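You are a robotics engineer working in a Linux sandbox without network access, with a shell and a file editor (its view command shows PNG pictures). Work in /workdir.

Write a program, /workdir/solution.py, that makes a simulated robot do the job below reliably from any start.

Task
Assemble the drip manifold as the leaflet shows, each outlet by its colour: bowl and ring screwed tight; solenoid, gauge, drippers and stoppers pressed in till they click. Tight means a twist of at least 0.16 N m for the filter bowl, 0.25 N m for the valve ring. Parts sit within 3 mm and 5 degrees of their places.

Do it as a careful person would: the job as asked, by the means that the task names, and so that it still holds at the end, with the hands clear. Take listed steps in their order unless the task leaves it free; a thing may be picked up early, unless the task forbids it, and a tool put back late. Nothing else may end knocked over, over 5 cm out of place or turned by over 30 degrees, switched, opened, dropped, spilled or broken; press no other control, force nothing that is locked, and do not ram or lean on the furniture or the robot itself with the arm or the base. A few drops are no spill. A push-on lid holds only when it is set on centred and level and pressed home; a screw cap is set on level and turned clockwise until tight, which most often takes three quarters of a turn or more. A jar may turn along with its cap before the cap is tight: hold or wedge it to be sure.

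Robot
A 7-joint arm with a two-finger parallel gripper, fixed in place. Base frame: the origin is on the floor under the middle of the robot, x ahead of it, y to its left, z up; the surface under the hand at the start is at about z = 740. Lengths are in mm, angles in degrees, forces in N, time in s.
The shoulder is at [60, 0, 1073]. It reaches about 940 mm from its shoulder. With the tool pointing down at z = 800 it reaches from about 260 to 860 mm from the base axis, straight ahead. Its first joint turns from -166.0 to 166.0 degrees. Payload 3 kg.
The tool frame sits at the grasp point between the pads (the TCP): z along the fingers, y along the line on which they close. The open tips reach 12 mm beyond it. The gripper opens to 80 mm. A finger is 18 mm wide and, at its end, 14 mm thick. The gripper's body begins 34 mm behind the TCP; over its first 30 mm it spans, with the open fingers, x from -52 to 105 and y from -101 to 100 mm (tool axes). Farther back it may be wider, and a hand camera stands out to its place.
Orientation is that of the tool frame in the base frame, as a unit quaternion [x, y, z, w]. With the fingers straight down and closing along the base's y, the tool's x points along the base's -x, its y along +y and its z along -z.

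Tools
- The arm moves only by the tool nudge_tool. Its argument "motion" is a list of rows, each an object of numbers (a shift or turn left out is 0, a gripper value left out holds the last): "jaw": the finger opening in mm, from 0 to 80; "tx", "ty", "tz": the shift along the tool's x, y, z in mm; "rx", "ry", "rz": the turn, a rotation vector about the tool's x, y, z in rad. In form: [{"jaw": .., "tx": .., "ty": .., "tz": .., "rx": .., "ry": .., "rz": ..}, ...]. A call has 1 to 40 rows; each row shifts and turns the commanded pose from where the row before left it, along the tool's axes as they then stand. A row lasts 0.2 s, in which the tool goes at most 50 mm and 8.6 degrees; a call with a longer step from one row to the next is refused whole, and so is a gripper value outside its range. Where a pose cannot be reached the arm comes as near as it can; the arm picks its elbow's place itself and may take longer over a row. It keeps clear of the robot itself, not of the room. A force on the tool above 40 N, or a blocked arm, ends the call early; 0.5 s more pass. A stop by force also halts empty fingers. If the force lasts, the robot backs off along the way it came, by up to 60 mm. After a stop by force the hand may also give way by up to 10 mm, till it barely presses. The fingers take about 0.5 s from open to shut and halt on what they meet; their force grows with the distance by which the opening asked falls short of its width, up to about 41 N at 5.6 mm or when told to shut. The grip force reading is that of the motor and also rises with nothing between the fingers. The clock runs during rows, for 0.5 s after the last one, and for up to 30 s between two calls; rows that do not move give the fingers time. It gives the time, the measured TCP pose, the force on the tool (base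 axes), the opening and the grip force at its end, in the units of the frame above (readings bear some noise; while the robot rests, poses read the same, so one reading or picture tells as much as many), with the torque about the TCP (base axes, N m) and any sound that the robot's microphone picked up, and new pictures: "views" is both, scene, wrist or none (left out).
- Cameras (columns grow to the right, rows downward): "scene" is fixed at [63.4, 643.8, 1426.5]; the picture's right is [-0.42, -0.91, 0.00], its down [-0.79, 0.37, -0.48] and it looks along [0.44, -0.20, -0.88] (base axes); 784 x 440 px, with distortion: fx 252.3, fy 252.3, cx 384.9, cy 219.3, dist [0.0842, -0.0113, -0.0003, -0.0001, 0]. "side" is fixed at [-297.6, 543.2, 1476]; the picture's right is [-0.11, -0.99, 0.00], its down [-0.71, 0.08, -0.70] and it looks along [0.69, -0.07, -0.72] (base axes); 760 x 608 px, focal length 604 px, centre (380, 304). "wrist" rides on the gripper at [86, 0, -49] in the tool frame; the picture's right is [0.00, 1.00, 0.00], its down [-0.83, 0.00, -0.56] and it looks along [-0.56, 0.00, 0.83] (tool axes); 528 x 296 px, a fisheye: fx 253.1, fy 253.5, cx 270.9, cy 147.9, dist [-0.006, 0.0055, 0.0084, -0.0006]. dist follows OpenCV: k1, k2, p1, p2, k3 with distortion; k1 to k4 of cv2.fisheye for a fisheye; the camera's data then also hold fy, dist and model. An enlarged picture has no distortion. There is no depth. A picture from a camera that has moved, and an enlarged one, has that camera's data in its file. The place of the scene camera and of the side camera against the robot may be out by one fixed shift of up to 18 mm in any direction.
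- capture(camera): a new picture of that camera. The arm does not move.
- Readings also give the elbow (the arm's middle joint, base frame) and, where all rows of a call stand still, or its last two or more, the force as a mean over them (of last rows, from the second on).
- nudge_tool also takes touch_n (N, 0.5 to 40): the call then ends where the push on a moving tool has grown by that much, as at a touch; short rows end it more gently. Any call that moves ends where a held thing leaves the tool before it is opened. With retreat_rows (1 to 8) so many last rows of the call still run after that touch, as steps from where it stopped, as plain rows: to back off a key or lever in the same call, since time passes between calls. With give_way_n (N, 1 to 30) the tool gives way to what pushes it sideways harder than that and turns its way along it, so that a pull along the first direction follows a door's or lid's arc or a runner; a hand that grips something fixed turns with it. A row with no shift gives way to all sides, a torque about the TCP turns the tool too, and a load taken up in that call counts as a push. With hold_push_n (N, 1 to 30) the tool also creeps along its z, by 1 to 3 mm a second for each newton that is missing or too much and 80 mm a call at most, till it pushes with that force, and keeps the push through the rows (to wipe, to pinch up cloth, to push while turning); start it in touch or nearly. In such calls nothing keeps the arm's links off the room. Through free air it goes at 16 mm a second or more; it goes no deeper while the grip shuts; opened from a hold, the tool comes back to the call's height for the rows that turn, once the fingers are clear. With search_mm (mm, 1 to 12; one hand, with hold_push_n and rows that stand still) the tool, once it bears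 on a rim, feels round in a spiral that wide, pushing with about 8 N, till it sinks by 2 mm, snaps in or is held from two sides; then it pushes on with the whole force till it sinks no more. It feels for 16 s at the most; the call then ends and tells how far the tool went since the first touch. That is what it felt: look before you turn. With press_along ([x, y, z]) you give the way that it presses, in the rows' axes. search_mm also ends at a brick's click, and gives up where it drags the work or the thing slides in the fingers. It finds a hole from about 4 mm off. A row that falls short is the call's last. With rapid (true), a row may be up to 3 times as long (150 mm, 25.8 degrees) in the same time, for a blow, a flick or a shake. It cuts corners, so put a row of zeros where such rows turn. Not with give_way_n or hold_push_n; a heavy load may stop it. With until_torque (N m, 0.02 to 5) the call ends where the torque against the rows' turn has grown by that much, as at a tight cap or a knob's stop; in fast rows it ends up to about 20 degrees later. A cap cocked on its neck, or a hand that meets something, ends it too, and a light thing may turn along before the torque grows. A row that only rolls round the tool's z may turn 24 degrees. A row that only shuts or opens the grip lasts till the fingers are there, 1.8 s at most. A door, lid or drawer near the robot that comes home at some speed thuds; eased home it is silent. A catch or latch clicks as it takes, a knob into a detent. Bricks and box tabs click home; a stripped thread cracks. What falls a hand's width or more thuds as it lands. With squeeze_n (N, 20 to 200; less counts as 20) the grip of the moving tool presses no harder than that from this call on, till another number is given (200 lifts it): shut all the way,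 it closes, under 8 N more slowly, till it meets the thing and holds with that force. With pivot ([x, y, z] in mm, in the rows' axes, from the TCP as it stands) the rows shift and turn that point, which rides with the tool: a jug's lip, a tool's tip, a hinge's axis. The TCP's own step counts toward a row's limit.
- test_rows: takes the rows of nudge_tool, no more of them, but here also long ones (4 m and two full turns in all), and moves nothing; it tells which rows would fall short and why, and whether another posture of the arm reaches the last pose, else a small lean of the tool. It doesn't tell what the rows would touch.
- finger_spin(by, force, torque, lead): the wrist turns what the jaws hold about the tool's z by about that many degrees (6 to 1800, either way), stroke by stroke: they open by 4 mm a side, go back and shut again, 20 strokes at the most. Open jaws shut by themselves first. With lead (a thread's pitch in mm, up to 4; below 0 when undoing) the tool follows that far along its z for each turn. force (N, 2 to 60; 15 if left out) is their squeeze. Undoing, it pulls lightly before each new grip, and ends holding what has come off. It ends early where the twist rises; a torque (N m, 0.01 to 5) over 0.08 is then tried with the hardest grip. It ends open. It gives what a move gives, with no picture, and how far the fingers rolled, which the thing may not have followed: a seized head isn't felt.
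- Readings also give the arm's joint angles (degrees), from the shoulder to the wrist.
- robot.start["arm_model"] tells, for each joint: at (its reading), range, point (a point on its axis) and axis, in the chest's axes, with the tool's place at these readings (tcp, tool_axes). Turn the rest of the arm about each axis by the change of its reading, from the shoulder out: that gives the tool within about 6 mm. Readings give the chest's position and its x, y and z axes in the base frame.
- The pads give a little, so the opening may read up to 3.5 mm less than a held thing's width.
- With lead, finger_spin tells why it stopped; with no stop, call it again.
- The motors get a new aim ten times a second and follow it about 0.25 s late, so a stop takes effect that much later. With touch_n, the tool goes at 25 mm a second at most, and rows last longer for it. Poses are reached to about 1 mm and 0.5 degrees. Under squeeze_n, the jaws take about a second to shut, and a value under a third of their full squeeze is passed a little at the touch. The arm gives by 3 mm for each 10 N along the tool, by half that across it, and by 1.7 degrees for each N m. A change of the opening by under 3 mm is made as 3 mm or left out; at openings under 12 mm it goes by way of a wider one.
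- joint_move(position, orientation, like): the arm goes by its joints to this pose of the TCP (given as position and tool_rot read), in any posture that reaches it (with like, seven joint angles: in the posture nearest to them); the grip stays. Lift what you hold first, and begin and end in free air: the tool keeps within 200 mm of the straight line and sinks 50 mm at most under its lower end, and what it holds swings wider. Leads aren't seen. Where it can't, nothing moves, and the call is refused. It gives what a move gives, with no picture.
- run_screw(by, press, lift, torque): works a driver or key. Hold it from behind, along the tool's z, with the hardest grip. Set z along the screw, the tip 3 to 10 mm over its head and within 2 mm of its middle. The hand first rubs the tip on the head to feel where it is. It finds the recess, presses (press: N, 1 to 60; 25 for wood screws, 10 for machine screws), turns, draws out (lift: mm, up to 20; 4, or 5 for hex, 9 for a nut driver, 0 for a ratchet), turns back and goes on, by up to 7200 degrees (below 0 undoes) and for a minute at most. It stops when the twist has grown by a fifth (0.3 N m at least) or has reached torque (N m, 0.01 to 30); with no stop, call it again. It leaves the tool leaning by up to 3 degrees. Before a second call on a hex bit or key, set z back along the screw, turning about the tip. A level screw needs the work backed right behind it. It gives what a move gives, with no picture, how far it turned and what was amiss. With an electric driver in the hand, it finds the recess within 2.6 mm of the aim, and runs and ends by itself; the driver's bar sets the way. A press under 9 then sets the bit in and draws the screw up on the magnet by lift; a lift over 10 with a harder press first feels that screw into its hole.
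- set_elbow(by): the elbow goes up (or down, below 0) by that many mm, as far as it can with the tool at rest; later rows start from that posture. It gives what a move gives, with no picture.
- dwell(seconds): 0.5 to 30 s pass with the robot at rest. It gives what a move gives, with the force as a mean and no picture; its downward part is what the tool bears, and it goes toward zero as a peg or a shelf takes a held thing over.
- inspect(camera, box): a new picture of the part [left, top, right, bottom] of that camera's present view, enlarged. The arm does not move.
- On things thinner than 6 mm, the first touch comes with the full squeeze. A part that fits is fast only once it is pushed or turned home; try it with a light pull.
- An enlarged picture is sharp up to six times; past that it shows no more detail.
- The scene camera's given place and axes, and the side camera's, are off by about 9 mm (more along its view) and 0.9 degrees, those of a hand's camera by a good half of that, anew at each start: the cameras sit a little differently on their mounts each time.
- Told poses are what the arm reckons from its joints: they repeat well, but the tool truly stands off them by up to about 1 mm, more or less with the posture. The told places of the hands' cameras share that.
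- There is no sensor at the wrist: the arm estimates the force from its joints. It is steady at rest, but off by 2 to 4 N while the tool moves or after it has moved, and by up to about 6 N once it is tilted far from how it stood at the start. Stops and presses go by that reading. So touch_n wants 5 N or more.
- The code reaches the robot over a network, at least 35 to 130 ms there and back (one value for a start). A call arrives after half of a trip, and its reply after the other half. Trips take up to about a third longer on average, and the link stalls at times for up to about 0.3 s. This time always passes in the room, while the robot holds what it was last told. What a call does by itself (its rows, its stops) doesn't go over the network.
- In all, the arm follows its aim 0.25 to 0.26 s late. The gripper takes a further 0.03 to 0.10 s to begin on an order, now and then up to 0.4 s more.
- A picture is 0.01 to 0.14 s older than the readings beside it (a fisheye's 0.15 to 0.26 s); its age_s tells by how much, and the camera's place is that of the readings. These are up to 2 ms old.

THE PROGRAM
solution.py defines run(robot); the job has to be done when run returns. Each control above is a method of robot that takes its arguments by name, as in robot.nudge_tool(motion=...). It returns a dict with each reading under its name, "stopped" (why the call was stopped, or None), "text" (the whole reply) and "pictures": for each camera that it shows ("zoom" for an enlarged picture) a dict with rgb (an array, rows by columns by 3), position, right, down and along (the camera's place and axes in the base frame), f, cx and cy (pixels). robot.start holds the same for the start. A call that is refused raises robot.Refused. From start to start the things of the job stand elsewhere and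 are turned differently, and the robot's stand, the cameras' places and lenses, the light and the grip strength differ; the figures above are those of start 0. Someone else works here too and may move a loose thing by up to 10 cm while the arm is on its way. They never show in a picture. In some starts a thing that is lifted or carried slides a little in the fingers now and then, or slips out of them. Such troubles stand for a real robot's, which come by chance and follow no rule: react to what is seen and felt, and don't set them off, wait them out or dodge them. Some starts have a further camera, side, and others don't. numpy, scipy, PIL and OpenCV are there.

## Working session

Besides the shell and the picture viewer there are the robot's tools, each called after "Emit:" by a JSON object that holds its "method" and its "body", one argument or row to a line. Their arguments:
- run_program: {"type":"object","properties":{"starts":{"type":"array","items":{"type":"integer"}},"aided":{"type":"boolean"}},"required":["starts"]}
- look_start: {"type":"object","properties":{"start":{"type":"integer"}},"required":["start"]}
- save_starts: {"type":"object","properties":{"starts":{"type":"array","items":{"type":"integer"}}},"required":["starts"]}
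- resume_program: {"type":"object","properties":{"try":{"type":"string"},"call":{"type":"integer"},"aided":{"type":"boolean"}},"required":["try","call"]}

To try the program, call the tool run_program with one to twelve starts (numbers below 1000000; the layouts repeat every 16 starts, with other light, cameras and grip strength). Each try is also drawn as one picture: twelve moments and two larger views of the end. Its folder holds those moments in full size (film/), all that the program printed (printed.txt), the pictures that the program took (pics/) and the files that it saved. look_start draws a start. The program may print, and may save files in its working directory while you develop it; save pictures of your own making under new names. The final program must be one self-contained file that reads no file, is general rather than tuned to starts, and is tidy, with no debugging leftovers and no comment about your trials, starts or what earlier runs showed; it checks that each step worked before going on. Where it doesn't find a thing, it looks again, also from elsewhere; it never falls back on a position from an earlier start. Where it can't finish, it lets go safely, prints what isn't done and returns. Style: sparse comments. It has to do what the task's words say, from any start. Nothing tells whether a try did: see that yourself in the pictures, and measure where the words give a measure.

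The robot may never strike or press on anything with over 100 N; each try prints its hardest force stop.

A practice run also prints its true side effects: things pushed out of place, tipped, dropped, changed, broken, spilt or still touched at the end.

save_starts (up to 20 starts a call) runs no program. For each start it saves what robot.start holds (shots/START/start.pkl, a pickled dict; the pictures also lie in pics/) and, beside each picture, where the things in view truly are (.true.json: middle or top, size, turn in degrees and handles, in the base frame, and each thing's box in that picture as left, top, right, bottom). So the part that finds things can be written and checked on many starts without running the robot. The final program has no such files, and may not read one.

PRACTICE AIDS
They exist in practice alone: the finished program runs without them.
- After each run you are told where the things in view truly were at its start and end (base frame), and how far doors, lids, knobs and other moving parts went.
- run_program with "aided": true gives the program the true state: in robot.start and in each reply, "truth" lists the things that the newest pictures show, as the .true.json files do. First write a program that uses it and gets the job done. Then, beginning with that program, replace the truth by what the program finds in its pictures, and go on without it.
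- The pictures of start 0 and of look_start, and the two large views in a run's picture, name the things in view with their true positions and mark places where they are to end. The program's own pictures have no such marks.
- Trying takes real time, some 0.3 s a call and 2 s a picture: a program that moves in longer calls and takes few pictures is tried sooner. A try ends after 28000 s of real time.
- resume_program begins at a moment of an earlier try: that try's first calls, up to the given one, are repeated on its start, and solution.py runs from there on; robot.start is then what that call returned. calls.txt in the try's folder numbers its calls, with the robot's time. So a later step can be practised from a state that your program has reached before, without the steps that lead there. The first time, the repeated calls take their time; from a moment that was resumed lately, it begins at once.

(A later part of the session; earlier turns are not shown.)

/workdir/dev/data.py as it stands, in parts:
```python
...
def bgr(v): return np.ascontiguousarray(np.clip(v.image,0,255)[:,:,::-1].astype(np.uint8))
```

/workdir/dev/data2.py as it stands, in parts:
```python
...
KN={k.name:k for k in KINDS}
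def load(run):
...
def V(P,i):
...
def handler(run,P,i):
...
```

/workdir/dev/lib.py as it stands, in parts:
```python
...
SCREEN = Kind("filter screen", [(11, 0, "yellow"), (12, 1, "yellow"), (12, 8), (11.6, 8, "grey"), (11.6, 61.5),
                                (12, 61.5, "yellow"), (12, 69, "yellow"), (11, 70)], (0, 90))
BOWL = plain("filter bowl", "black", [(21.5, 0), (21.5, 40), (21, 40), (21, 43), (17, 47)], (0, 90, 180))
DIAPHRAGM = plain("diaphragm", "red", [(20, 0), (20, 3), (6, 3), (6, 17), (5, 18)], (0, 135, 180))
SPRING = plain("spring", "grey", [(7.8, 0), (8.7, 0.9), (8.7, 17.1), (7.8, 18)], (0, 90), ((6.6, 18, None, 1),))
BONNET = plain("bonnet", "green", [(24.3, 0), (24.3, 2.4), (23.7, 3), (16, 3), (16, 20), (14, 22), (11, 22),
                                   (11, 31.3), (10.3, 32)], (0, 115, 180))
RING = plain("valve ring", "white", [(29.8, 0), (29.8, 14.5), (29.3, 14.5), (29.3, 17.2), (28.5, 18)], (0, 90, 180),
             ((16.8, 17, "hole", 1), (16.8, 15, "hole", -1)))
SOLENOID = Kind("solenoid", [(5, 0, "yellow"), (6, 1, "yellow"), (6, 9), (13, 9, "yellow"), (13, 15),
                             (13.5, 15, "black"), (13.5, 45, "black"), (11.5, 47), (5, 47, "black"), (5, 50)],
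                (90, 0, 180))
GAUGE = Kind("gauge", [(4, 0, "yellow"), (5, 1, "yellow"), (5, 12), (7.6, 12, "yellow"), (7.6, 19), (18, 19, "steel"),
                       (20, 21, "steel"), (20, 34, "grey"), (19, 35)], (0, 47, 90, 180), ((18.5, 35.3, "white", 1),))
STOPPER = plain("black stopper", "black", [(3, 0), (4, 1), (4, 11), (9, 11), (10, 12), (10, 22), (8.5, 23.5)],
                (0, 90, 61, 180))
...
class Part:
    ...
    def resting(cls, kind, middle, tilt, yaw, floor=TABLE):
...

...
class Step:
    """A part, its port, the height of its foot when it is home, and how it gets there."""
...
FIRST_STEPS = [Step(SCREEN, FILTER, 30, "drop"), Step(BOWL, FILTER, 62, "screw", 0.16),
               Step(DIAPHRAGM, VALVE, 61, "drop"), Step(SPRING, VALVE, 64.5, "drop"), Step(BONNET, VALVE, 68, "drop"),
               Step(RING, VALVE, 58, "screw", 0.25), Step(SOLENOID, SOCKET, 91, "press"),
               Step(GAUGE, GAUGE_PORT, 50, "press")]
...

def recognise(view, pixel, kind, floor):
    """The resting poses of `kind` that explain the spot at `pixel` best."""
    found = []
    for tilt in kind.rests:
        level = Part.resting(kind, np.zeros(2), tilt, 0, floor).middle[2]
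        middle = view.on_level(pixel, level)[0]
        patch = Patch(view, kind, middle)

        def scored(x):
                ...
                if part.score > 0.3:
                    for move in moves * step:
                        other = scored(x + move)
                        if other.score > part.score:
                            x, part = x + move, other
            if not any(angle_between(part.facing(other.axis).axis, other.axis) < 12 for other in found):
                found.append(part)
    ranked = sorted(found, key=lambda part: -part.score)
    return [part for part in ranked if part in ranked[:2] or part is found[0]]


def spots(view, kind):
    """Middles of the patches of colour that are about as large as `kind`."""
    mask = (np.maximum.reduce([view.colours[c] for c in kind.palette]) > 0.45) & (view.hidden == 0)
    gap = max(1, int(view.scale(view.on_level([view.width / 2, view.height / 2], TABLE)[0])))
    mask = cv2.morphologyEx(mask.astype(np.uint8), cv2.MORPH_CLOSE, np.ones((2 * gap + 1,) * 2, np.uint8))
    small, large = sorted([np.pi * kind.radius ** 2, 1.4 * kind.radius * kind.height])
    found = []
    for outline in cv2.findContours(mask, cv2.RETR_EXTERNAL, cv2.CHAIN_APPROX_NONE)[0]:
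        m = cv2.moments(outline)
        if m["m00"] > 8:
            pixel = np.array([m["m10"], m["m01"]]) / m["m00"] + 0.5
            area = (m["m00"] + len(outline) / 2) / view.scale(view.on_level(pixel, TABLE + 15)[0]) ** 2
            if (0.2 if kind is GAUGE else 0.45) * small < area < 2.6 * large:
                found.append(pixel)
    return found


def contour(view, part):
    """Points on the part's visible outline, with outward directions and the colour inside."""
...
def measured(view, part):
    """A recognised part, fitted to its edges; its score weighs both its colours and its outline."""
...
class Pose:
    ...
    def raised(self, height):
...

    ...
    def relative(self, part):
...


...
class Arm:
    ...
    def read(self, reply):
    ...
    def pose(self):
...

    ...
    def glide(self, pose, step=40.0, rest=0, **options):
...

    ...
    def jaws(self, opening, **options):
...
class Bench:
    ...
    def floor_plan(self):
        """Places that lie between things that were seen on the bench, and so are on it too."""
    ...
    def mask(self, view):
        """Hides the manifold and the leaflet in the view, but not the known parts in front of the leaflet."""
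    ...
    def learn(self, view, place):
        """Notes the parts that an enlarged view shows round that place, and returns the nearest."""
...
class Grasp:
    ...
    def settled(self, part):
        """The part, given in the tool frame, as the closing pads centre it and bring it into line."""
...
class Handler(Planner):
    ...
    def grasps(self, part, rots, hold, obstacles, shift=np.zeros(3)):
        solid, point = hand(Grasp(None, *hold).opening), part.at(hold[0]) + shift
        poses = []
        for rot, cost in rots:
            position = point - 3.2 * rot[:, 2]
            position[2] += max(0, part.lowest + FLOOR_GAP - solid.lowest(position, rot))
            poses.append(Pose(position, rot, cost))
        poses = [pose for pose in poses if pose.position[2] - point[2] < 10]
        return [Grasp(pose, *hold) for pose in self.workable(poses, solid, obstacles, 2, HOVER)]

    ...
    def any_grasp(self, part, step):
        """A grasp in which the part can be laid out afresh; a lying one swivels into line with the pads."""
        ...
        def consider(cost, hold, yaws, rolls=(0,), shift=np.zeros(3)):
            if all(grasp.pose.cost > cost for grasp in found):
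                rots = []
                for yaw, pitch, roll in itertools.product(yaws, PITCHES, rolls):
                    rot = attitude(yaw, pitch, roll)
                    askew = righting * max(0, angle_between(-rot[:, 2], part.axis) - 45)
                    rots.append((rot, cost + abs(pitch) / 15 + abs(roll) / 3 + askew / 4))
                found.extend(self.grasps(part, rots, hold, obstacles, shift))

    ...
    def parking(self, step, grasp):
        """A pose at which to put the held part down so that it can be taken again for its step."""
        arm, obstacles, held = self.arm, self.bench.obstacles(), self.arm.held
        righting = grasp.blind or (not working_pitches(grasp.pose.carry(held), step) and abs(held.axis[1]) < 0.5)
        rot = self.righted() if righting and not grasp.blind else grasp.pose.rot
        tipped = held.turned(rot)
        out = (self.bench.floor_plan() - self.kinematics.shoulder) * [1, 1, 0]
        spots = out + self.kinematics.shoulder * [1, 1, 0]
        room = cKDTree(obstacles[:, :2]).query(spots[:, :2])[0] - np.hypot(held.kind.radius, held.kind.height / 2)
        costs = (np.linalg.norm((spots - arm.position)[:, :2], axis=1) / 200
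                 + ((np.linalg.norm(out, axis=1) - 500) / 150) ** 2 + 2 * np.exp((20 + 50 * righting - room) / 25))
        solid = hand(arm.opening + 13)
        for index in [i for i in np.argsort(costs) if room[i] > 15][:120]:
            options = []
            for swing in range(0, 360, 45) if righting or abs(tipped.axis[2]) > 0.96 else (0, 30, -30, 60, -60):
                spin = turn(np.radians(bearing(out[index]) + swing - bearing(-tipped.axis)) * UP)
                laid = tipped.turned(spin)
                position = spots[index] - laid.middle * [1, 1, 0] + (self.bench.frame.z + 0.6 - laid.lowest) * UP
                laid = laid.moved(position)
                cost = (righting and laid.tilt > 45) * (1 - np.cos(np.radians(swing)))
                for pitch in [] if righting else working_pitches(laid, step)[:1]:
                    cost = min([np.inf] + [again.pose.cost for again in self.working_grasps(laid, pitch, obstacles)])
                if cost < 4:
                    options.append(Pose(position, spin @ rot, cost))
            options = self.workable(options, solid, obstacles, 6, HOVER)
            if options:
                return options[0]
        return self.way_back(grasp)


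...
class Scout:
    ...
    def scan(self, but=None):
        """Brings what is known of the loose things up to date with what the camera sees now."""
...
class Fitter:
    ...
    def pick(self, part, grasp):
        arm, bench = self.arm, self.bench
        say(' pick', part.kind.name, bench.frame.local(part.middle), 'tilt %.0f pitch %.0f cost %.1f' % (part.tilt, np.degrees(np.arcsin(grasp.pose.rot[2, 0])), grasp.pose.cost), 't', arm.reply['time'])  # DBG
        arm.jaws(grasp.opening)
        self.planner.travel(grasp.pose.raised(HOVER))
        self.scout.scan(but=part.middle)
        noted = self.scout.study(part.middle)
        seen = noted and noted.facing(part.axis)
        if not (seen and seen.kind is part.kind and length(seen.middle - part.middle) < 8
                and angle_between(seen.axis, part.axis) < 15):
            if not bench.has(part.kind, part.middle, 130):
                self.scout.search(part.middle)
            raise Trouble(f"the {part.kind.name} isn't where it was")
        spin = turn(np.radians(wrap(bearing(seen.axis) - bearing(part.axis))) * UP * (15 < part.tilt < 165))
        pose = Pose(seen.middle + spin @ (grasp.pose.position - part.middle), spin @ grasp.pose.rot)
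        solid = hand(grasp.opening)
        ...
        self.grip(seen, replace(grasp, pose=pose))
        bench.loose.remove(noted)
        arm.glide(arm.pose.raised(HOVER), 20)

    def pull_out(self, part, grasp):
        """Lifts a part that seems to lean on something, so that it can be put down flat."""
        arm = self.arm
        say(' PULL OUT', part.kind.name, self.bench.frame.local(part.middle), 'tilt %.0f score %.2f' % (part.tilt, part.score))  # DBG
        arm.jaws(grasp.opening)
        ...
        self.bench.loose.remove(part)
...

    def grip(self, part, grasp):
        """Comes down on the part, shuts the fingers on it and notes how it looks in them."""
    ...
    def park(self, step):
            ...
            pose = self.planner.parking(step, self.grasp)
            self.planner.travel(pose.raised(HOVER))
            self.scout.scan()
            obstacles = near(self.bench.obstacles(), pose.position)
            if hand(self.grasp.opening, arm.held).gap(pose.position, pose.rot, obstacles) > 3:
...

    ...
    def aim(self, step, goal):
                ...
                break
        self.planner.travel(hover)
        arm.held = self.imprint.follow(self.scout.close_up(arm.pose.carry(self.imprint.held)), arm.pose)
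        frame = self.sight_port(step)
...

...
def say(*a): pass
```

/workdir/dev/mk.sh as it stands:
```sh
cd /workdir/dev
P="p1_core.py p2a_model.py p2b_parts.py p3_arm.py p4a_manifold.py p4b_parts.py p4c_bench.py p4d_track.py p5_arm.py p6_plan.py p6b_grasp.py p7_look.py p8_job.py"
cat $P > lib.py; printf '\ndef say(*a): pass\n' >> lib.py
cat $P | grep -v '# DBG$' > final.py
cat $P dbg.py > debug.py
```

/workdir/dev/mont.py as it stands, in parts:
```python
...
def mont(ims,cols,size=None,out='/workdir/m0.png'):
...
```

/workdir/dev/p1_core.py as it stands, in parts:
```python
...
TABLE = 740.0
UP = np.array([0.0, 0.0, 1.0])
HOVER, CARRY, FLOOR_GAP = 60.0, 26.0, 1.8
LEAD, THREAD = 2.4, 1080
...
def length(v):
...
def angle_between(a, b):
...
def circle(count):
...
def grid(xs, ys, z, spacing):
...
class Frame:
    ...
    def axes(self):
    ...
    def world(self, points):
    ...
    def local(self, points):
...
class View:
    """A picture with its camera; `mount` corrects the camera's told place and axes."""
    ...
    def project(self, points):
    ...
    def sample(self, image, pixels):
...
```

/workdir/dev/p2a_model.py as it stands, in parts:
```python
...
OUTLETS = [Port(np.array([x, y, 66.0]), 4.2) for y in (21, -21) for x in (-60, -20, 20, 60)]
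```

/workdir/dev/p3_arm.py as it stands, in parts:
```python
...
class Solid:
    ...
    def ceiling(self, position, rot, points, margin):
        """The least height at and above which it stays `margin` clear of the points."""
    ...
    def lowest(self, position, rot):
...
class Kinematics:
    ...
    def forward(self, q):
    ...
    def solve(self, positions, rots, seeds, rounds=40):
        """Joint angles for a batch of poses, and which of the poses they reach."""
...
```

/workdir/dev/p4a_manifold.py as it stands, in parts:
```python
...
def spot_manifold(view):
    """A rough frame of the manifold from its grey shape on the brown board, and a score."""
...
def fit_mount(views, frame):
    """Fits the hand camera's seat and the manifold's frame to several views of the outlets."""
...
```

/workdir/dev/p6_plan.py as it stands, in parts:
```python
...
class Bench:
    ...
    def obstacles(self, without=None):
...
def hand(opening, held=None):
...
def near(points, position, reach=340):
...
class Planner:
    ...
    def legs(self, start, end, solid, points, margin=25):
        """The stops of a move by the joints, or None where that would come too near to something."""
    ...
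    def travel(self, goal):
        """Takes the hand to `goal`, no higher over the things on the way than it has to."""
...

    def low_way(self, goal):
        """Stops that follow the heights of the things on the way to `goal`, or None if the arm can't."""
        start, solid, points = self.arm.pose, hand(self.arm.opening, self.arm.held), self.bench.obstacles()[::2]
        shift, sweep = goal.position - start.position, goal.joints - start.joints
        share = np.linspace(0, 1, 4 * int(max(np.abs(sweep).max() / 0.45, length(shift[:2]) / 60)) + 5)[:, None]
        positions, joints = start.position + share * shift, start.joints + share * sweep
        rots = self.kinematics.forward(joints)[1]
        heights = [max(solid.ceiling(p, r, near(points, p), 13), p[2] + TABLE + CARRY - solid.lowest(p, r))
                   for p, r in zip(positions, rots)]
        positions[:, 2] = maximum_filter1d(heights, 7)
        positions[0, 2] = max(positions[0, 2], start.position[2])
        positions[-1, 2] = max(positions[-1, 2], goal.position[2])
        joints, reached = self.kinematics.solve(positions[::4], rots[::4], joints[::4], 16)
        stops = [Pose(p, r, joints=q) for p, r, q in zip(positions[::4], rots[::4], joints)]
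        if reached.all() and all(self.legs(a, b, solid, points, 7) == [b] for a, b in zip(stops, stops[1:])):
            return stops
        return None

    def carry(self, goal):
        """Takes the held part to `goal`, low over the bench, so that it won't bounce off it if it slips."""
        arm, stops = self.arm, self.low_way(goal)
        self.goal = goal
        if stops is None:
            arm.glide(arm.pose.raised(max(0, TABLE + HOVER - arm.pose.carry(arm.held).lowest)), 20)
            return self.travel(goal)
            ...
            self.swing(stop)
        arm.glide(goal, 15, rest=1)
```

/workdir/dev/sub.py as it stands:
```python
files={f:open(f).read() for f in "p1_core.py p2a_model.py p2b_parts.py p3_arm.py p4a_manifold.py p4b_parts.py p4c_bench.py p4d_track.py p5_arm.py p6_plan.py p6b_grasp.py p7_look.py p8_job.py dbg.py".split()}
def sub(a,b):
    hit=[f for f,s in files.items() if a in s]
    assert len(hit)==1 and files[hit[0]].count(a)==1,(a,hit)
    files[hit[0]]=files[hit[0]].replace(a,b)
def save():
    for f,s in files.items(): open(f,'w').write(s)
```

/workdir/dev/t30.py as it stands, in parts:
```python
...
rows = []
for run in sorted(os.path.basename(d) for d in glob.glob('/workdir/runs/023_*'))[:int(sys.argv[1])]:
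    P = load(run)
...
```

```bash
cd /workdir/dev; cat > ed4.py <<'EOF'
from sub import *
a = files['p6_plan.py']; i = a.index("    def low_way(self, goal):"); j = a.index("    def carry(self, goal):")
files['p6_plan.py'] = a[:i] + '''    def low_way(self, goal):
        """Short steps, first away from the bench's edge and then to `goal`, just over the things on the way."""
        start, frame = self.arm.pose, self.bench.frame
        solid, points = hand(self.arm.opening, self.arm.held), self.bench.obstacles()[::2]
        aside, sweep = frame.local(start.position)[1], goal.joints - start.joints
        inner = start.position + (np.clip(aside, -INLAND, INLAND) - aside) * frame.axes[:, 1]
        first = 4 * int(length(inner - start.position) / 45 + 0.8)
        second = 4 * int(max(length((goal.position - inner)[:2]) / 45, np.abs(sweep).max() / 0.45)) + 5
        positions = np.vstack([np.linspace(start.position, inner, first, endpoint=False),
                               np.linspace(inner if first else start.position, goal.position, second)])
        joints = start.joints + np.r_[np.zeros(first), np.linspace(0, 1, second)][:, None] * sweep
        rots = self.kinematics.forward(joints)[1]
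        heights = [max(solid.ceiling(p, r, near(points, p), 13), p[2] + TABLE + CARRY - solid.lowest(p, r))
                   for p, r in zip(positions, rots)]
        positions[:, 2] = maximum_filter1d(heights, 7)
        positions[[0, -1], 2] = np.maximum(positions[[0, -1], 2], [start.position[2], goal.position[2]])
        joints, reached = self.kinematics.solve(positions[::4], rots[::4], joints[::4], 16)
        stops = [Pose(p, r, joints=q) for p, r, q in zip(positions[::4], rots[::4], joints)]
        clear = reached.all() and all(self.legs(a, b, solid, points, 7) for a, b in zip(stops, stops[1:]))
        return stops if clear else None

''' + a[j:]
sub("HOVER, CARRY, FLOOR_GAP = 60.0, 26.0, 1.8", "HOVER, CARRY, INLAND, FLOOR_GAP = 60.0, 26.0, 110.0, 1.8")
sub('''        """Takes the held part to `goal`, low over the bench, so that it won't bounce off it if it slips."""''',
    '''        """Takes the held part to `goal` low and slowly, so that it won't roll off the bench if it falls."""''')
sub("        arm.glide(goal, 15, rest=1)\n", "        arm.glide(goal, 15)\n")
sub('''        bench.loose.remove(noted)
        arm.glide(arm.pose.raised(HOVER), 20)
''', '''        bench.loose.remove(noted)
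''')
sub('''        """Lifts a part that seems to lean on something, so that it can be put down flat."""
        arm = self.arm
''', '''        """Takes a part that seems to lean on something, so that it can be put down flat."""
''')
sub('''        arm.jaws(grasp.opening)
        self.planner.travel(grasp.pose.raised(HOVER))
        self.bench.loose.remove(part)
        self.grip(part, grasp)
        arm.glide(arm.pose.raised(HOVER), 20)
''', '''        self.arm.jaws(grasp.opening)
        self.planner.travel(grasp.pose.raised(HOVER))
        self.bench.loose.remove(part)
        self.grip(part, grasp)
''')
sub('''            self.planner.travel(pose.raised(HOVER))
            self.scout.scan()
''', '''            self.planner.carry(pose.raised(HOVER))
            self.scout.scan()
''')
sub("        self.planner.travel(hover)\n", "        self.planner.carry(hover)\n")
sub("if pose.position[2] - point[2] < 10]", "if pose.position[2] - point[2] < 11]")
sub("angle_between(-rot[:, 2], part.axis) - 45)", "angle_between(rot @ [0.1, 0, -1], part.axis) - 45)")
sub('''                 + ((np.linalg.norm(out, axis=1) - 500) / 150) ** 2 + 2 * np.exp((20 + 50 * righting - room) / 25))
''', '''                 + ((np.linalg.norm(out, axis=1) - 500) / 150) ** 2 + 2 * np.exp((20 + 50 * righting - room) / 25)
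                 + np.maximum(0, np.abs(self.bench.frame.local(spots)[:, 1]) - INLAND) / 60)
''')
sub('''        if stops is None:
            arm.glide(''', '''        say('  carry', stops and [int(s.carry(arm.held).lowest - TABLE) for s in stops], 't', arm.reply['time'])  # DBG
        if stops is None:
            arm.glide(''')
save()
EOF
python3 ed4.py; sh mk.sh; export OMP_NUM_THREADS=1 OPENBLAS_NUM_THREADS=1; python3 t30.py 12 > o1.txt; wc -l o1.txt; grep -c None o1.txt; grep None o1.txt; grep dripper o1.txt | head -30
```

```text
229 o1.txt
0
138 107 dripper aim [   3. -190.] 0.72 [25, 55, 71, 105, 119, 119, 110, 92, 84, 115] 115
138 113 dripper aim [ -58. -211.] 0.64 [25, 25, 54, 75, 100, 102, 99, 91, 91, 116] 116
138 118 dripper aim [  70. -185.] 0.54 [25, 54, 71, 93, 93, 93, 90, 87, 115] 115
138 131 dripper park [ 214. -197.] 0.34 [28, 30, 30, 31, 31, 31, 31, 25, 60] 60
138 138 dripper aim [  52. -135.] 0.63 [25, 30, 55, 64, 76, 96, 98, 115] 115
138 145 dripper park [211. 139.] 0.27 [28, 30, 47, 47, 61, 67, 67, 35, 61] 61
138 152 dripper aim [  45. -135.] 0.78 [25, 26, 90, 101, 100, 93, 92, 83, 82, 79, 115] 115
138 165 dripper park [260.  -7.] 0.05 [28, 28, 61] 61
138 174 dripper aim [345.  11.] 0.22 [32, 60, 70, 72, 69, 57, 86, 115] 115
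139 114 dripper aim [  62. -203.] 0.54 [25, 43, 75, 94, 93, 91, 89, 85, 116] 116
139 121 dripper aim [423. -11.] 0.34 [28, 49, 64, 68, 69, 68, 56, 76, 81, 81, 116] 116
139 129 dripper aim [ 217. -180.] 0.33 [34, 34, 38, 55, 65, 65, 73, 89, 87, 115] 115
139 142 dripper aim [ -42. -145.] 0.49 [25, 86, 109, 108, 104, 103, 99, 89, 81, 115] 115
139 149 dripper park [ 142. -198.] 0.31 [29, 31, 32, 32, 32, 28, 28, 25, 60] 60
139 156 dripper aim [  48. -135.] 0.38 [25, 30, 64, 75, 83, 89, 87, 115] 115
139 169 dripper park [ 126. -105.] 0.44 [29, 29, 29, 29, 28, 48, 48, 47, 32, 60] 60
139 176 dripper aim [  46. -136.] 0.62 [40, 84, 101, 128, 132, 128, 108, 87, 115] 115
140 124 dripper aim [ 121. -209.] 0.55 [25, 32, 33, 33, 59, 79, 92, 99, 98, 97, 115] 115
140 132 dripper park [216.   2.] 0.40 [29, 29, 30, 30, 30, 30, 29, 25, 25, 60] 60
140 149 dripper aim [  55. -114.] 0.48 [33, 70, 82, 96, 95, 91, 116] 116
140 158 dripper aim [ 184. -188.] 0.43 [30, 33, 43, 66, 79, 78, 77, 81, 86, 85, 115] 115
140 172 dripper park [350. -73.] 0.22 [29, 30, 30, 30, 30, 30, 30, 25, 60] 60
140 178 dripper aim [  46. -166.] 0.54 [36, 52, 68, 79, 83, 83, 81, 83, 82, 115] 115
140 186 dripper park [ 11. 117.] 0.43 [54, 92, 103, 103, 98, 75, 51, 60] 60
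140 192 dripper aim [  47. -169.] 0.49 [25, 53, 71, 93, 94, 93, 86, 83, 116] 116
140 204 dripper aim [ -47. -222.] 0.55 [25, 54, 75, 75, 74, 74, 89, 97, 95, 88, 116] 116
142 121 dripper aim [ -21. -163.] 0.66 [50, 59, 74, 113, 114, 113, 98, 90, 115] 115
142 128 dripper aim [  95. -208.] 0.42 [25, 42, 72, 74, 91, 91, 88, 83, 115] 115
142 137 dripper aim [309. 160.] 0.26 [33, 34, 34, 33, 37, 35, 74, 78, 116] 116
142 151 dripper park [  6. 134.] 0.50 [25, 28, 86, 109, 109, 109, 103, 109, 109, 109, 60] 60
```

```bash
cd /workdir/dev; python3 - <<'EOF'
from sub import *
sub("        arm.glide(goal, 15)\n", "        arm.glide(goal, 15, rest=1)\n"); save()
EOF
sh mk.sh; ls ../runs/026_start205/pics | grep png | sort -n | head -16 | tr '\n' ' '; cat > raw.py <<'EOF'
from data2 import *
import json, glob
E = np.array([[0, 1, 0], [-0.83, 0, -0.56], [-0.56, 0, 0.83]]).T
def pic(run, n):
    f = [f for f in glob.glob(f'/workdir/runs/{run}/pics/*.json') if int(os.path.basename(f).split('_')[0]) == n][0]
    d = json.load(open(f)); d['rgb'] = cv2.imread(f[:-4] + 'png')[..., ::-1]; return d
def names(run):
    return sorted((int(os.path.basename(f).split('_')[0]), os.path.basename(f).split('_')[1][:-5]) for f in glob.glob(f'/workdir/runs/{run}/pics/*.json'))
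def calib(run):
    N = [x for x in names(run) if x[0] > 0]
    frame = spot_manifold(View(pic(run, N[0][0])))[0]
    Z = [n for n, k in N if k == 'zoom'][1:5]
    views = [View(pic(run, n)) for n in Z]
    frame, mount = fit_mount(views, frame)
    top = views[0].project(frame.world(grid((-70, 70), (-5, 5), 55, 5)))
    grey = np.median(views[0].sample(views[0].image, top), 0)
    return frame, mount, grey.mean() / grey
EOF
cat > t31.py <<'EOF'
from raw import *
run = '026_start205'; frame, mount, gain = calib(run); print(frame, mount, gain)
ims = []
for n in (801, 802, 803, 804, 811, 812, 813, 1003, 1029, 1034, 1058, 1546, 1556, 1615, 1621, 1646):
    try: v = View(pic(run, n), mount, gain)
    except IndexError: continue
    if v.model == 'fisheye': continue
    out = []
    for px in spots(v, STOPPER):
        if length(px - [v.width / 2, v.height / 2]) < v.width * .25:
            c = recognise(v, px, STOPPER, frame.z); m = [measured(v, p) for p in c]
            print(n, [(round(p.tilt), round(p.score, 2), round(q.score, 2)) for p, q in zip(c, m)], 'sight angle %.0f' % angle_between(v.eye - c[0].middle, UP)); out = m
    im = bgr(v); h, w = im.shape[:2]
    for p, col in zip(out, ((0,255,255),(255,0,255),(255,255,0))):
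        for u in contour(v, p)[1]: cv2.circle(im, tuple(map(int, u*8-4)), 5, col, -1, cv2.LINE_AA, 3)
    im = np.ascontiguousarray(im[h//4:3*h//4, w//4:3*w//4]); cv2.putText(im, str(n), (5, 22), 0, .7, (255,255,255), 2); ims.append(im)
mont(ims, 5, 290)
EOF
python3 t31.py
```

```text
000_scene.png 000_side.png 000_wrist.png 003_wrist.png 007_wrist.png 008_zoom.png 011_zoom.png 015_zoom.png 018_zoom.png 022_zoom.png 026_wrist.png 027_zoom.png 028_zoom.png 029_zoom.png 030_zoom.png 031_zoom.png Frame(x=np.float64(467.2211582827405), y=np.float64(382.14700557863426), yaw=np.float64(314.91362026225806), z=np.float64(739.8582860540707)) [ 1.31  3.1   1.52  0.5  -0.16 -0.55] [1.   0.98 1.02]
801 [(90, 0.82, np.float64(0.73)), (90, 0.79, np.float64(0.69)), (0, 0.78, np.float64(0.65))] sight angle 49
813 [(0, 0.91, np.float64(0.91)), (61, 0.84, np.float64(0.68))] sight angle 35
1003 [(0, 0.78, np.float64(0.63)), (180, 0.77, np.float64(0.8))] sight angle 21
1029 [(0, 0.84, np.float64(0.64)), (180, 0.79, np.float64(0.87))] sight angle 2
1034 [(0, 0.77, np.float64(0.62)), (180, 0.76, np.float64(0.8))] sight angle 21
1058 [(0, 0.83, np.float64(0.66)), (180, 0.78, np.float64(0.87))] sight angle 2
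1546 [(0, 0.85, np.float64(0.79)), (180, 0.77, np.float64(0.77))] sight angle 5
1556 [(90, 0.8, np.float64(0.64)), (0, 0.8, np.float64(0.68))] sight angle 35
1615 [(90, 0.82, np.float64(0.64)), (0, 0.8, np.float64(0.61))] sight angle 38
1621 [(90, 0.82, np.float64(0.66)), (0, 0.8, np.float64(0.63))] sight angle 38
1646 [(90, 0.82, np.float64(0.64)), (0, 0.8, np.float64(0.65))] sight angle 37
```

View /workdir/m0.png

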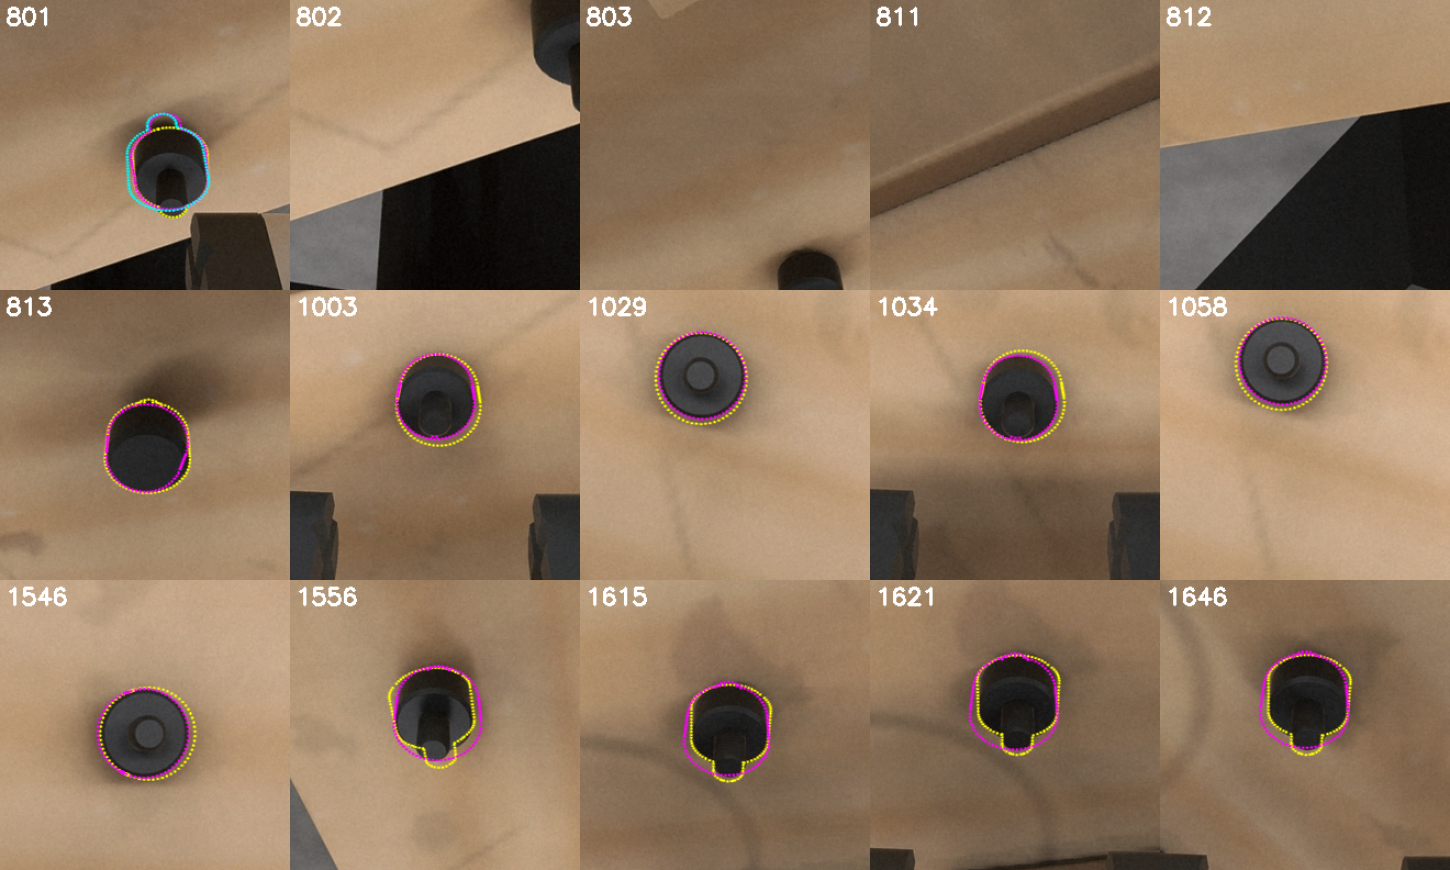

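```bash
cd /workdir/dev; cp lib.py xlib.py; python3 - <<'EOF'
from sub import *
sub("if part in ranked[:2] or part is found[0]]", "if part in ranked[:2] or part is found[0] or part.tilt > 179]"); save()
EOF
sh mk.sh; export OMP_NUM_THREADS=1 OPENBLAS_NUM_THREADS=1; python3 t31.py | cut -c1-200; cat > t32.py <<'EOF'
from data2 import *
import lib, xlib, sys, glob
new = lib.recognise
src = open('xlib.py').read(); i = src.index('def recognise('); ns = dict(vars(lib)); exec(src[i:src.index('def spots(')], ns); old = ns['recognise']
n = d = 0
for run in sorted(os.path.basename(x) for x in glob.glob('/workdir/runs/023_*'))[int(sys.argv[1])::2]:
    P = load(run)
    for i, p in enumerate(P):
        if 'study' in p['why'] and any(length(t[1] - p['point']) < 40 and 180 in KN[t[0]].rests for t in P[min(i + 1, len(P) - 1)]['loose']):
            res = []
            for f in (old, new):
                lib.recognise = f; v = V(P, i); v.bench.mask(v); r = v.bench.learn(v, v.point); res.append(r and (r.kind.name, round(r.tilt / 10), round(float(r.score), 2)))
            n += 1
            if (res[0] and res[0][:2]) != (res[1] and res[1][:2]): print(run, i, res, flush=True)
print(n)
EOF
(timeout 550 python3 t32.py 0 > o1.txt & timeout 550 python3 t32.py 1 > o2.txt; wait); cat o1.txt o2.txt
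```

```text
Frame(x=np.float64(467.2211582827405), y=np.float64(382.14700557863426), yaw=np.float64(314.91362026225806), z=np.float64(739.8582860540707)) [ 1.31  3.1   1.52  0.5  -0.16 -0.55] [1.   0.98 1.02]
801 [(90, 0.82, np.float64(0.73)), (90, 0.79, np.float64(0.69)), (0, 0.78, np.float64(0.65)), (180, 0.71, np.float64(0.57))] sight angle 49
813 [(0, 0.91, np.float64(0.91)), (61, 0.84, np.float64(0.68)), (180, 0.77, np.float64(0.56))] sight angle 35
1003 [(0, 0.78, np.float64(0.63)), (180, 0.77, np.float64(0.8))] sight angle 21
1029 [(0, 0.84, np.float64(0.64)), (180, 0.79, np.float64(0.87))] sight angle 2
1034 [(0, 0.77, np.float64(0.62)), (180, 0.76, np.float64(0.8))] sight angle 21
1058 [(0, 0.83, np.float64(0.66)), (180, 0.78, np.float64(0.87))] sight angle 2
1546 [(0, 0.85, np.float64(0.79)), (180, 0.77, np.float64(0.77))] sight angle 5
1556 [(90, 0.8, np.float64(0.64)), (0, 0.8, np.float64(0.68)), (180, 0.77, np.float64(0.84))] sight angle 35
1615 [(90, 0.82, np.float64(0.64)), (0, 0.8, np.float64(0.61)), (180, 0.77, np.float64(0.83))] sight angle 38
1621 [(90, 0.82, np.float64(0.66)), (0, 0.8, np.float64(0.63)), (180, 0.76, np.float64(0.84))] sight angle 38
1646 [(90, 0.82, np.float64(0.64)), (0, 0.8, np.float64(0.65)), (180, 0.77, np.float64(0.85))] sight angle 37
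152
173
```

```bash
cd /workdir/dev; cat > t33.py <<'EOF'
from data2 import *
import collections
rng = np.random.default_rng(0)
for run in ('023_start138', '023_start139', '023_start142', '023_start157'):
    P = load(run); i = [k for k, p in enumerate(P) if len(p['fitted']) == 12][0]
    for kind, tilt in ((STOPPER, 180), (GAUGE, 180), (SOLENOID, 180), (BONNET, 115), (SCREEN, 90), (DIAPHRAGM, 135), (SPRING, 90), (BOWL, 90), (RING, 180)):
        out = []
        for _ in range(3):
            h, v = handler(run, P, i); b = h.bench; ob = b.obstacles(); spots = b.floor_plan()
            spots = spots[cKDTree(ob[:, :2]).query(spots[:, :2])[0] > 60]; s = spots[rng.integers(len(spots))]
            part = Part.resting(kind, s, tilt, rng.uniform(0, 360), b.frame.z); step = [x for x in FIRST_STEPS + [Step(STOPPER, OUTLETS[6], 55, 'press')] if x.kind is kind][0]
            g = h.any_grasp(part, step)
            if g is None: out.append(None); continue
            a = h.arm; a.position, a.rot, a.joints, a.opening = g.pose.position, g.pose.rot, g.pose.joints, g.width; a.held = g.settled(g.pose.relative(part))
            pose = h.parking(step, g); way = h.low_way(pose.raised(HOVER))
            out.append((int(np.degrees(np.arcsin(g.pose.rot[2, 0]))), int(pose.carry(a.held).tilt), int(b.frame.local(pose.position)[1]), way and len(way)))
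        print(run[9:], kind.name, tilt, out, flush=True)
EOF
export OMP_NUM_THREADS=1 OPENBLAS_NUM_THREADS=1; time python3 t33.py
```

```text
138 black stopper 180 [(53, 102, -160, 9), (53, 102, -159, 8), (53, 102, -159, 8)]
138 gauge 180 [(53, 88, -193, 10), (53, 88, -133, 7), (53, 88, -163, 9)]
138 solenoid 180 [(53, 93, -135, 8), (53, 93, -135, 7), (53, 93, -164, 9)]
138 bonnet 115 [(-28, 27, -163, 9), (53, 21, -163, 11), (53, 23, -162, 10)]
138 filter screen 90 [(53, 0, -128, 7), (-28, 2, -190, 8), (-10, 20, -191, 9)]
138 diaphragm 135 [(53, 46, -162, 9), (53, 46, -160, 9), (-19, 61, -169, 6)]
138 spring 90 [(-28, 23, -165, 7), (53, 16, -126, 6), (53, 16, -157, 8)]
138 filter bowl 90 [(28, 17, -162, 11), (53, 0, -131, 7), (-19, 10, -162, 9)]
138 valve ring 180 [(53, 85, -125, 7), (53, 85, -125, 7), (53, 85, -125, 7)]
139 black stopper 180 [(53, 102, -100, 8), (53, 102, -100, 7), (53, 102, -100, 7)]
139 gauge 180 [(53, 88, -104, 8), (53, 88, -104, 20), (53, 88, -104, 14)]
139 solenoid 180 [(53, 93, -106, 9), (53, 93, -106, 7), (53, 93, -106, 10)]
139 bonnet 115 [(47, 26, -72, 7), (53, 23, -102, 7), (47, 26, -102, 20)]
139 filter screen 90 [(-28, 2, -103, 7), (53, 0, -98, 7), (53, 0, -69, 8)]
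139 diaphragm 135 [(53, 46, -98, 7), (-28, 53, -97, 6), (-28, 53, -97, 20)]
139 spring 90 [(53, 16, -96, 8), (-28, 23, -67, 5), (33, 24, -97, 10)]
139 filter bowl 90 [(53, 0, -101, 9), (53, 0, -101, 7), (-28, 2, -103, 16)]
139 valve ring 180 [(53, 85, -97, 7), (53, 85, -97, 7), (53, 85, -97, 7)]
142 black stopper 180 [(53, 102, -100, 9), (53, 102, -100, 9), (53, 102, -100, 11)]
142 gauge 180 [(53, 88, -104, 9), (53, 88, -104, 6), (53, 88, -104, 6)]
142 solenoid 180 [(53, 93, -105, 6), (53, 93, -105, 6), (53, 93, -105, 10)]
142 bonnet 115 [(53, 23, -102, 9), (53, 23, -102, 10), (53, 23, -102, 9)]
142 filter screen 90 [(53, 0, -98, 7), (-28, 2, -107, 7), (47, 0, -99, 9)]
142 diaphragm 135 [(-19, 61, -104, 7), (53, 46, -98, 8), (-19, 61, -104, 11)]
142 spring 90 [(-28, 23, -97, 5), (-19, 25, -103, 15), (-28, 23, -99, 9)]
142 filter bowl 90 [(47, 0, -101, 15), (53, 0, -101, 8), (47, 0, -101, 9)]
142 valve ring 180 [(53, 85, -95, 10), (53, 85, -95, 10), (53, 85, -95, 9)]
157 black stopper 180 [(53, 102, -99, 7), (53, 102, -161, 9), (53, 102, -161, 9)]
157 gauge 180 [(53, 88, -163, 7), (-28, 94, -162, 10), (53, 88, -104, 7)]
157 solenoid 180 [(53, 93, -164, 7), (53, 93, -106, 6), (53, 93, -106, 6)]
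157 bonnet 115 [(53, 23, -163, 9), (53, 23, -162, 9), (-27, 26, -164, 8)]
157 filter screen 90 [(33, 9, -161, 11), (53, 0, -161, 9), (19, 22, -164, 9)]
157 diaphragm 135 [(-28, 53, -102, 5), (33, 66, -161, 11), (53, 46, -160, 7)]
157 spring 90 [(53, 16, -96, 8), (53, 16, -159, 7), (-28, 23, -165, 9)]
157 filter bowl 90 [(-28, 2, -163, 9), (-28, 2, -163, 10), (28, 17, -162, 9)]
Still running in the background as job /tmp/bash_jobs.1000/90ed5d1eed65 (pid 9085).
```

```bash
kill -- -$(cat /tmp/bash_jobs.1000/90ed5d1eed65/pid) 2>/dev/null; cd /workdir/dev; cp debug.py ../solution.py; grep -n "^RESUME\|^DROP" ../solution.py; awk 'length>120' final.py
```

```text
2225:RESUME = None
2238:DROP = 0
```

Emit:
{"method": "run_program", "body": {
  "starts": [202,205,211]
}}

```text
start 202: the program ran to its end; ended at 1136 s after 1002 calls; force stops 0; side effects: none; picture: runs/029_start202/film.png
truly, at the start (base frame, mm): filter screen middle [101.0, 702.0, 775.0], turned -137.0 degrees; valve diaphragm middle [224.0, 703.0, 749.0], turned 83.0 degrees; diaphragm spring middle [190.0, 773.0, 749.0], turned 70.0 degrees; valve bonnet middle [126.0, 456.0, 756.0], turned 58.0 degrees; filter bowl middle [-3.0, 680.0, 763.0], turned 86.0 degrees; valve ring middle [-70.0, 616.0, 749.0], turned -72.0 degrees; valve solenoid middle [656.0, 193.0, 753.0], turned -128.0 degrees; pressure gauge middle [610.0, 108.0, 758.0], turned -33.0 degrees; red dripper middle [170.0, 306.0, 750.0], turned -43.0 degrees; blue dripper middle [610.0, 364.0, 750.0], turned 58.0 degrees; black outlet stopper middle [584.0, 192.0, 752.0], turned -62.0 degrees; green dripper middle [540.0, 225.0, 750.0], turned 95.0 degrees; green dripper middle [227.0, 280.0, 750.0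], turned -172.0 degrees; red dripper middle [373.0, 125.0, 750.0], turned -68.0 degrees; blue dripper middle [282.0, 234.0, 750.0], turned -127.0 degrees; black outlet stopper middle [253.0, 377.0, 752.0], turned -116.0 degrees
truly, at the end (base frame, mm): filter screen middle [179.0, 600.0, 805.0], turned -118.0 degrees; valve diaphragm middle [234.0, 545.0, 810.0], turned 108.0 degrees; diaphragm spring middle [234.0, 545.0, 814.0], turned 76.0 degrees; valve bonnet middle [234.0, 546.0, 824.0], turned 71.0 degrees; filter bowl middle [179.0, 601.0, 826.0], turned 136.0 degrees; valve ring middle [233.0, 545.0, 807.0], turned -89.0 degrees; valve solenoid middle [234.0, 546.0, 855.0], turned 14.0 degrees; pressure gauge middle [280.0, 498.0, 808.0], turned -174.0 degrees; red dripper middle [362.0, 445.0, 813.0], turned -4.0 degrees; blue dripper middle [333.0, 415.0, 813.0], turned -22.0 degrees; black outlet stopper middle [361.0, 387.0, 807.0], turned -64.0 degrees; green dripper middle [389.0, 358.0, 813.0], turned -1.0 degrees; green dripper middle [334.0, 473.0, 813.0], turned 43.0 degrees; red dripper middle [304.0, 444.0, 813.0], turned -69.0 degrees; blue dripper middle [390.0, 416.0, 813.0], turned -15.0 degrees; black outlet stopper middle [419.0, 388.0, 807.0], turned -170.0 degrees

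start 205: the program ran to its end; ended at 1288 s after 1226 calls; force stops 0; side effects: none; picture: runs/029_start205/film.png
truly, at the start (base frame, mm): filter screen middle [230.0, 649.0, 775.0], turned 64.0 degrees; valve diaphragm middle [376.0, 640.0, 749.0], turned 146.0 degrees; diaphragm spring middle [134.0, 568.0, 749.0], turned -56.0 degrees; valve bonnet middle [143.0, 496.0, 756.0], turned 134.0 degrees; filter bowl middle [204.0, 453.0, 763.0], turned 103.0 degrees; valve ring middle [68.0, 635.0, 749.0], turned -47.0 degrees; valve solenoid middle [345.0, 368.0, 753.0], turned -103.0 degrees; pressure gauge middle [638.0, 43.0, 758.0], turned 180.0 degrees; red dripper middle [525.0, 493.0, 750.0], turned -49.0 degrees; blue dripper middle [374.0, 301.0, 750.0], turned -101.0 degrees; black outlet stopper middle [440.0, 165.0, 752.0], turned 81.0 degrees; green dripper middle [551.0, 21.0, 750.0], turned 44.0 degrees; green dripper middle [287.0, 250.0, 750.0], turned 103.0 degrees; red dripper middle [595.0, 501.0, 750.0], turned 131.0 degrees; blue dripper middle [730.0, 340.0, 750.0], turned 66.0 degrees; black outlet stopper middle [279.0, 311.0, 752.0], turned -127.0 degrees
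truly, at the end (base frame, mm): filter screen middle [285.0, 566.0, 805.0], turned 34.0 degrees; valve diaphragm middle [340.0, 510.0, 810.0], turned 115.0 degrees; diaphragm spring middle [340.0, 510.0, 814.0], turned -106.0 degrees; valve bonnet middle [340.0, 511.0, 824.0], turned 83.0 degrees; filter bowl middle [285.0, 566.0, 826.0], turned 159.0 degrees; valve ring middle [340.0, 511.0, 807.0], turned -60.0 degrees; valve solenoid middle [340.0, 511.0, 855.0], turned -62.0 degrees; pressure gauge middle [386.0, 464.0, 808.0], turned 24.0 degrees; red dripper middle [411.0, 410.0, 813.0], turned -54.0 degrees; blue dripper middle [439.0, 381.0, 813.0], turned -78.0 degrees; black outlet stopper middle [525.0, 354.0, 807.0], turned 58.0 degrees; green dripper middle [533.0, -38.0, 750.0], turned 19.0 degrees; green dripper middle [441.0, 439.0, 813.0], turned 37.0 degrees; red dripper middle [469.0, 411.0, 813.0], turned 17.0 degrees; blue dripper middle [497.0, 383.0, 813.0], turned -15.0 degrees; black outlet stopper middle [467.0, 353.0, 807.0], turned -152.0 degrees
Stopped, as no green dripper can be found. Not fitted: green dripper.

start 211: the program ran to its end; ended at 1166 s after 1055 calls; force stops 0; side effects: none; picture: runs/029_start211/film.png
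truly, at the start (base frame, mm): filter screen middle [381.0, 286.0, 775.0], turned -74.0 degrees; valve diaphragm middle [384.0, 546.0, 749.0], turned -105.0 degrees; diaphragm spring middle [340.0, 434.0, 749.0], turned -73.0 degrees; valve bonnet middle [438.0, 466.0, 756.0], turned -110.0 degrees; filter bowl middle [547.0, 444.0, 763.0], turned 108.0 degrees; valve ring middle [423.0, 194.0, 749.0], turned 90.0 degrees; valve solenoid middle [698.0, -283.0, 753.0], turned -41.0 degrees; pressure gauge middle [671.0, -379.0, 758.0], turned -12.0 degrees; red dripper middle [661.0, -139.0, 750.0], turned 69.0 degrees; blue dripper middle [378.0, -330.0, 750.0], turned 106.0 degrees; black outlet stopper middle [456.0, 63.0, 752.0], turned -56.0 degrees; green dripper middle [377.0, -112.0, 750.0], turned 10.0 degrees; green dripper middle [430.0, -107.0, 750.0], turned -99.0 degrees; red dripper middle [645.0, -37.0, 750.0], turned 12.0 degrees; blue dripper middle [340.0, -201.0, 750.0], turned -66.0 degrees; black outlet stopper middle [455.0, -352.0, 752.0], turned -111.0 degrees
truly, at the end (base frame, mm): filter screen middle [552.0, 250.0, 805.0], turned -65.0 degrees; valve diaphragm middle [552.0, 171.0, 810.0], turned -174.0 degrees; diaphragm spring middle [553.0, 171.0, 814.0], turned -143.0 degrees; valve bonnet middle [552.0, 172.0, 824.0], turned -144.0 degrees; filter bowl middle [552.0, 250.0, 826.0], turned 133.0 degrees; valve ring middle [552.0, 172.0, 807.0], turned 138.0 degrees; valve solenoid middle [552.0, 172.0, 855.0], turned 3.0 degrees; pressure gauge middle [552.0, 106.0, 808.0], turned -152.0 degrees; red dripper middle [573.0, 10.0, 813.0], turned -49.0 degrees; blue dripper middle [531.0, 10.0, 813.0], turned -98.0 degrees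; black outlet stopper middle [573.0, -70.0, 807.0], turned -106.0 degrees; green dripper middle [573.0, 50.0, 813.0], turned -48.0 degrees; green dripper middle [531.0, -70.0, 813.0], turned -90.0 degrees; red dripper middle [531.0, 50.0, 813.0], turned -121.0 degrees; blue dripper middle [573.0, -30.0, 813.0], turned -63.0 degrees; black outlet stopper middle [531.0, -30.0, 807.0], turned -71.0 degrees
```

```bash
cd /workdir/runs; for f in 029_*/log.txt; do echo "## $f"; grep "TROUBLE\|LOST\|CALL\|END\|SEARCH\|PULL\|refused\|carry None\|Traceback\|TAMP\|RETAKE" $f | cut -c1-230; done
```

```text
## 029_start202/log.txt
END t 1135.7 pics 179 cpu 66 fitted 16
## 029_start205/log.txt
  TROUBLE the spring isn't where it was t 262.6
  TROUBLE the spring isn't where it was t 272.2
  TROUBLE the gauge isn't where it was t 599.2
    CALL j 0 t675.0; p: [592.6, 119.4, 813.0]; force: [-2.3, -0.4, 2.2]; moment: [-0.03, -0.14, -0.05]; width: 0.0; g: 28.5 | the held thing left the tool; the commanded pose is now the measured one
  TROUBLE the arm didn't get there: the held thing left the tool; the commanded pose is now the measured one t 675.0
  LOST at [275.  -95.5  73.1]
END t 1287.9 pics 297 cpu 92 fitted 15
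## 029_start211/log.txt
  SEARCH 10.5
  SEARCH 9.6
END t 1166.3 pics 199 cpu 69 fitted 16
```

```bash
cd /workdir/runs; stat -c '%y %n' 026_*/calls.txt 029_*/calls.txt 026_*/solution.py | cut -c12-19,36- | tr '\n' ';'; echo; grep -n "green\|^==\|TROUBLE\|LOST" 029_start205/log.txt | cut -c1-150 | grep -n "green\|LOST" | tail -40; tail -30 029_start205/log.txt | cut -c1-150
```

```text
00:00:00 026_start200/calls.txt;00:00:00 026_start201/calls.txt;00:00:00 026_start202/calls.txt;00:00:00 026_start203/calls.txt;00:00:00 026_start204/calls.txt;00:00:00 026_start205/calls.txt;00:00:00 026_start206/calls.txt;00:00:00 026_start207/calls.txt;00:00:00 026_start208/calls.txt;00:00:00 026_start209/calls.txt;00:00:00 026_start210/calls.txt;00:00:00 026_start211/calls.txt;00:00:00 029_start202/calls.txt;00:00:00 029_start205/calls.txt;00:00:00 029_start211/calls.txt;09:43:03 026_start200/solution.py;09:41:49 026_start201/solution.py;09:42:24 026_start202/solution.py;09:41:49 026_start203/solution.py;09:42:57 026_start204/solution.py;09:43:01 026_start205/solution.py;09:41:48 026_start206/solution.py;09:42:24 026_start207/solution.py;09:41:49 026_start208/solution.py;09:42:25 026_start209/solution.py;09:42:19 026_start210/solution.py;09:43:02 026_start211/solution.py;
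1:2:leaflet [-78.  240.2   1. ] 0.856401801109314 ['green', 'red', 'blue', 'black', 'red', 'blue', 'black', 'green']
2:9:    learn [ -35. -220.] [('green dripper', 90, 0.86), ('green dripper', 90, 0.71)] 14
3:17:    learn [ 313. -192.] [('green dripper', 89, 0.77), ('green dripper', 90, 0.59)] 23
4:19:    learn [ 315. -195.] [('green dripper', 90, 0.86), ('green dripper', 89, 0.86), ('green dripper', 90, 0.64)] 26
7:52:    learn [ -27. -191.] [('green dripper', 90, 0.16), ('green dripper', 90, 0.15)] 55
17:200:== green dripper t 658.4
18:201: pick green dripper [ 315.6 -193.2   10. ] tilt 90 pitch 45 cost 1.3 t 658.4
19:204:    learn [ 316. -193.] [('green dripper', 90, 0.84), ('green dripper', 90, 0.84), ('green dripper', 90, 0.61)] 123
21:210:  LOST at [275.  -95.5  73.1]
22:212: pick green dripper [ -32.6 -221.1   10. ] tilt 90 pitch 45 cost 1.8 t 685.2
23:215:    learn [ -33. -221.] [('green dripper', 90, 0.83), ('green dripper', 90, 0.83), ('green dripper', 90, 0.65)] 131
30:387:== green dripper t 1157.3
survey 0 t 1235.1
    learn [92. -9.] [] 260
    learn [ 198. -224.] [] 262
    learn [222. -39.] [] 264
    learn [223.  99.] [] 265
    learn [33. 58.] [] 266
    learn [-64.  58.] [] 267
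    learn [-125.   58.] [] 268
    learn [-92.  60.] [] 270
    learn [-159.   28.] [] 271
    learn [-225.   30.] [] 272
    learn [-225.   56.] [] 274
    learn [-219.   32.] [] 275
survey 0 t 1260.8
    learn [-759.   10.] [] 277
    learn [-312.  -34.] [] 278
    learn [-210.   45.] [] 280
    learn [89.  5.] [] 283
    learn [73. 59.] [] 285
    learn [219. -39.] [] 286
    learn [222.  99.] [] 287
    learn [-172.   32.] [] 289
    learn [-60.  59.] [] 290
    learn [206. -40.] [] 291
    learn [-223.   57.] [] 293
    learn [-205.   29.] [] 294
    learn [-89.  25.] [] 295
    learn [-38.  57.] [] 296
survey 0 t 1286.4
END t 1287.9 pics 297 cpu 92 fitted 15
```

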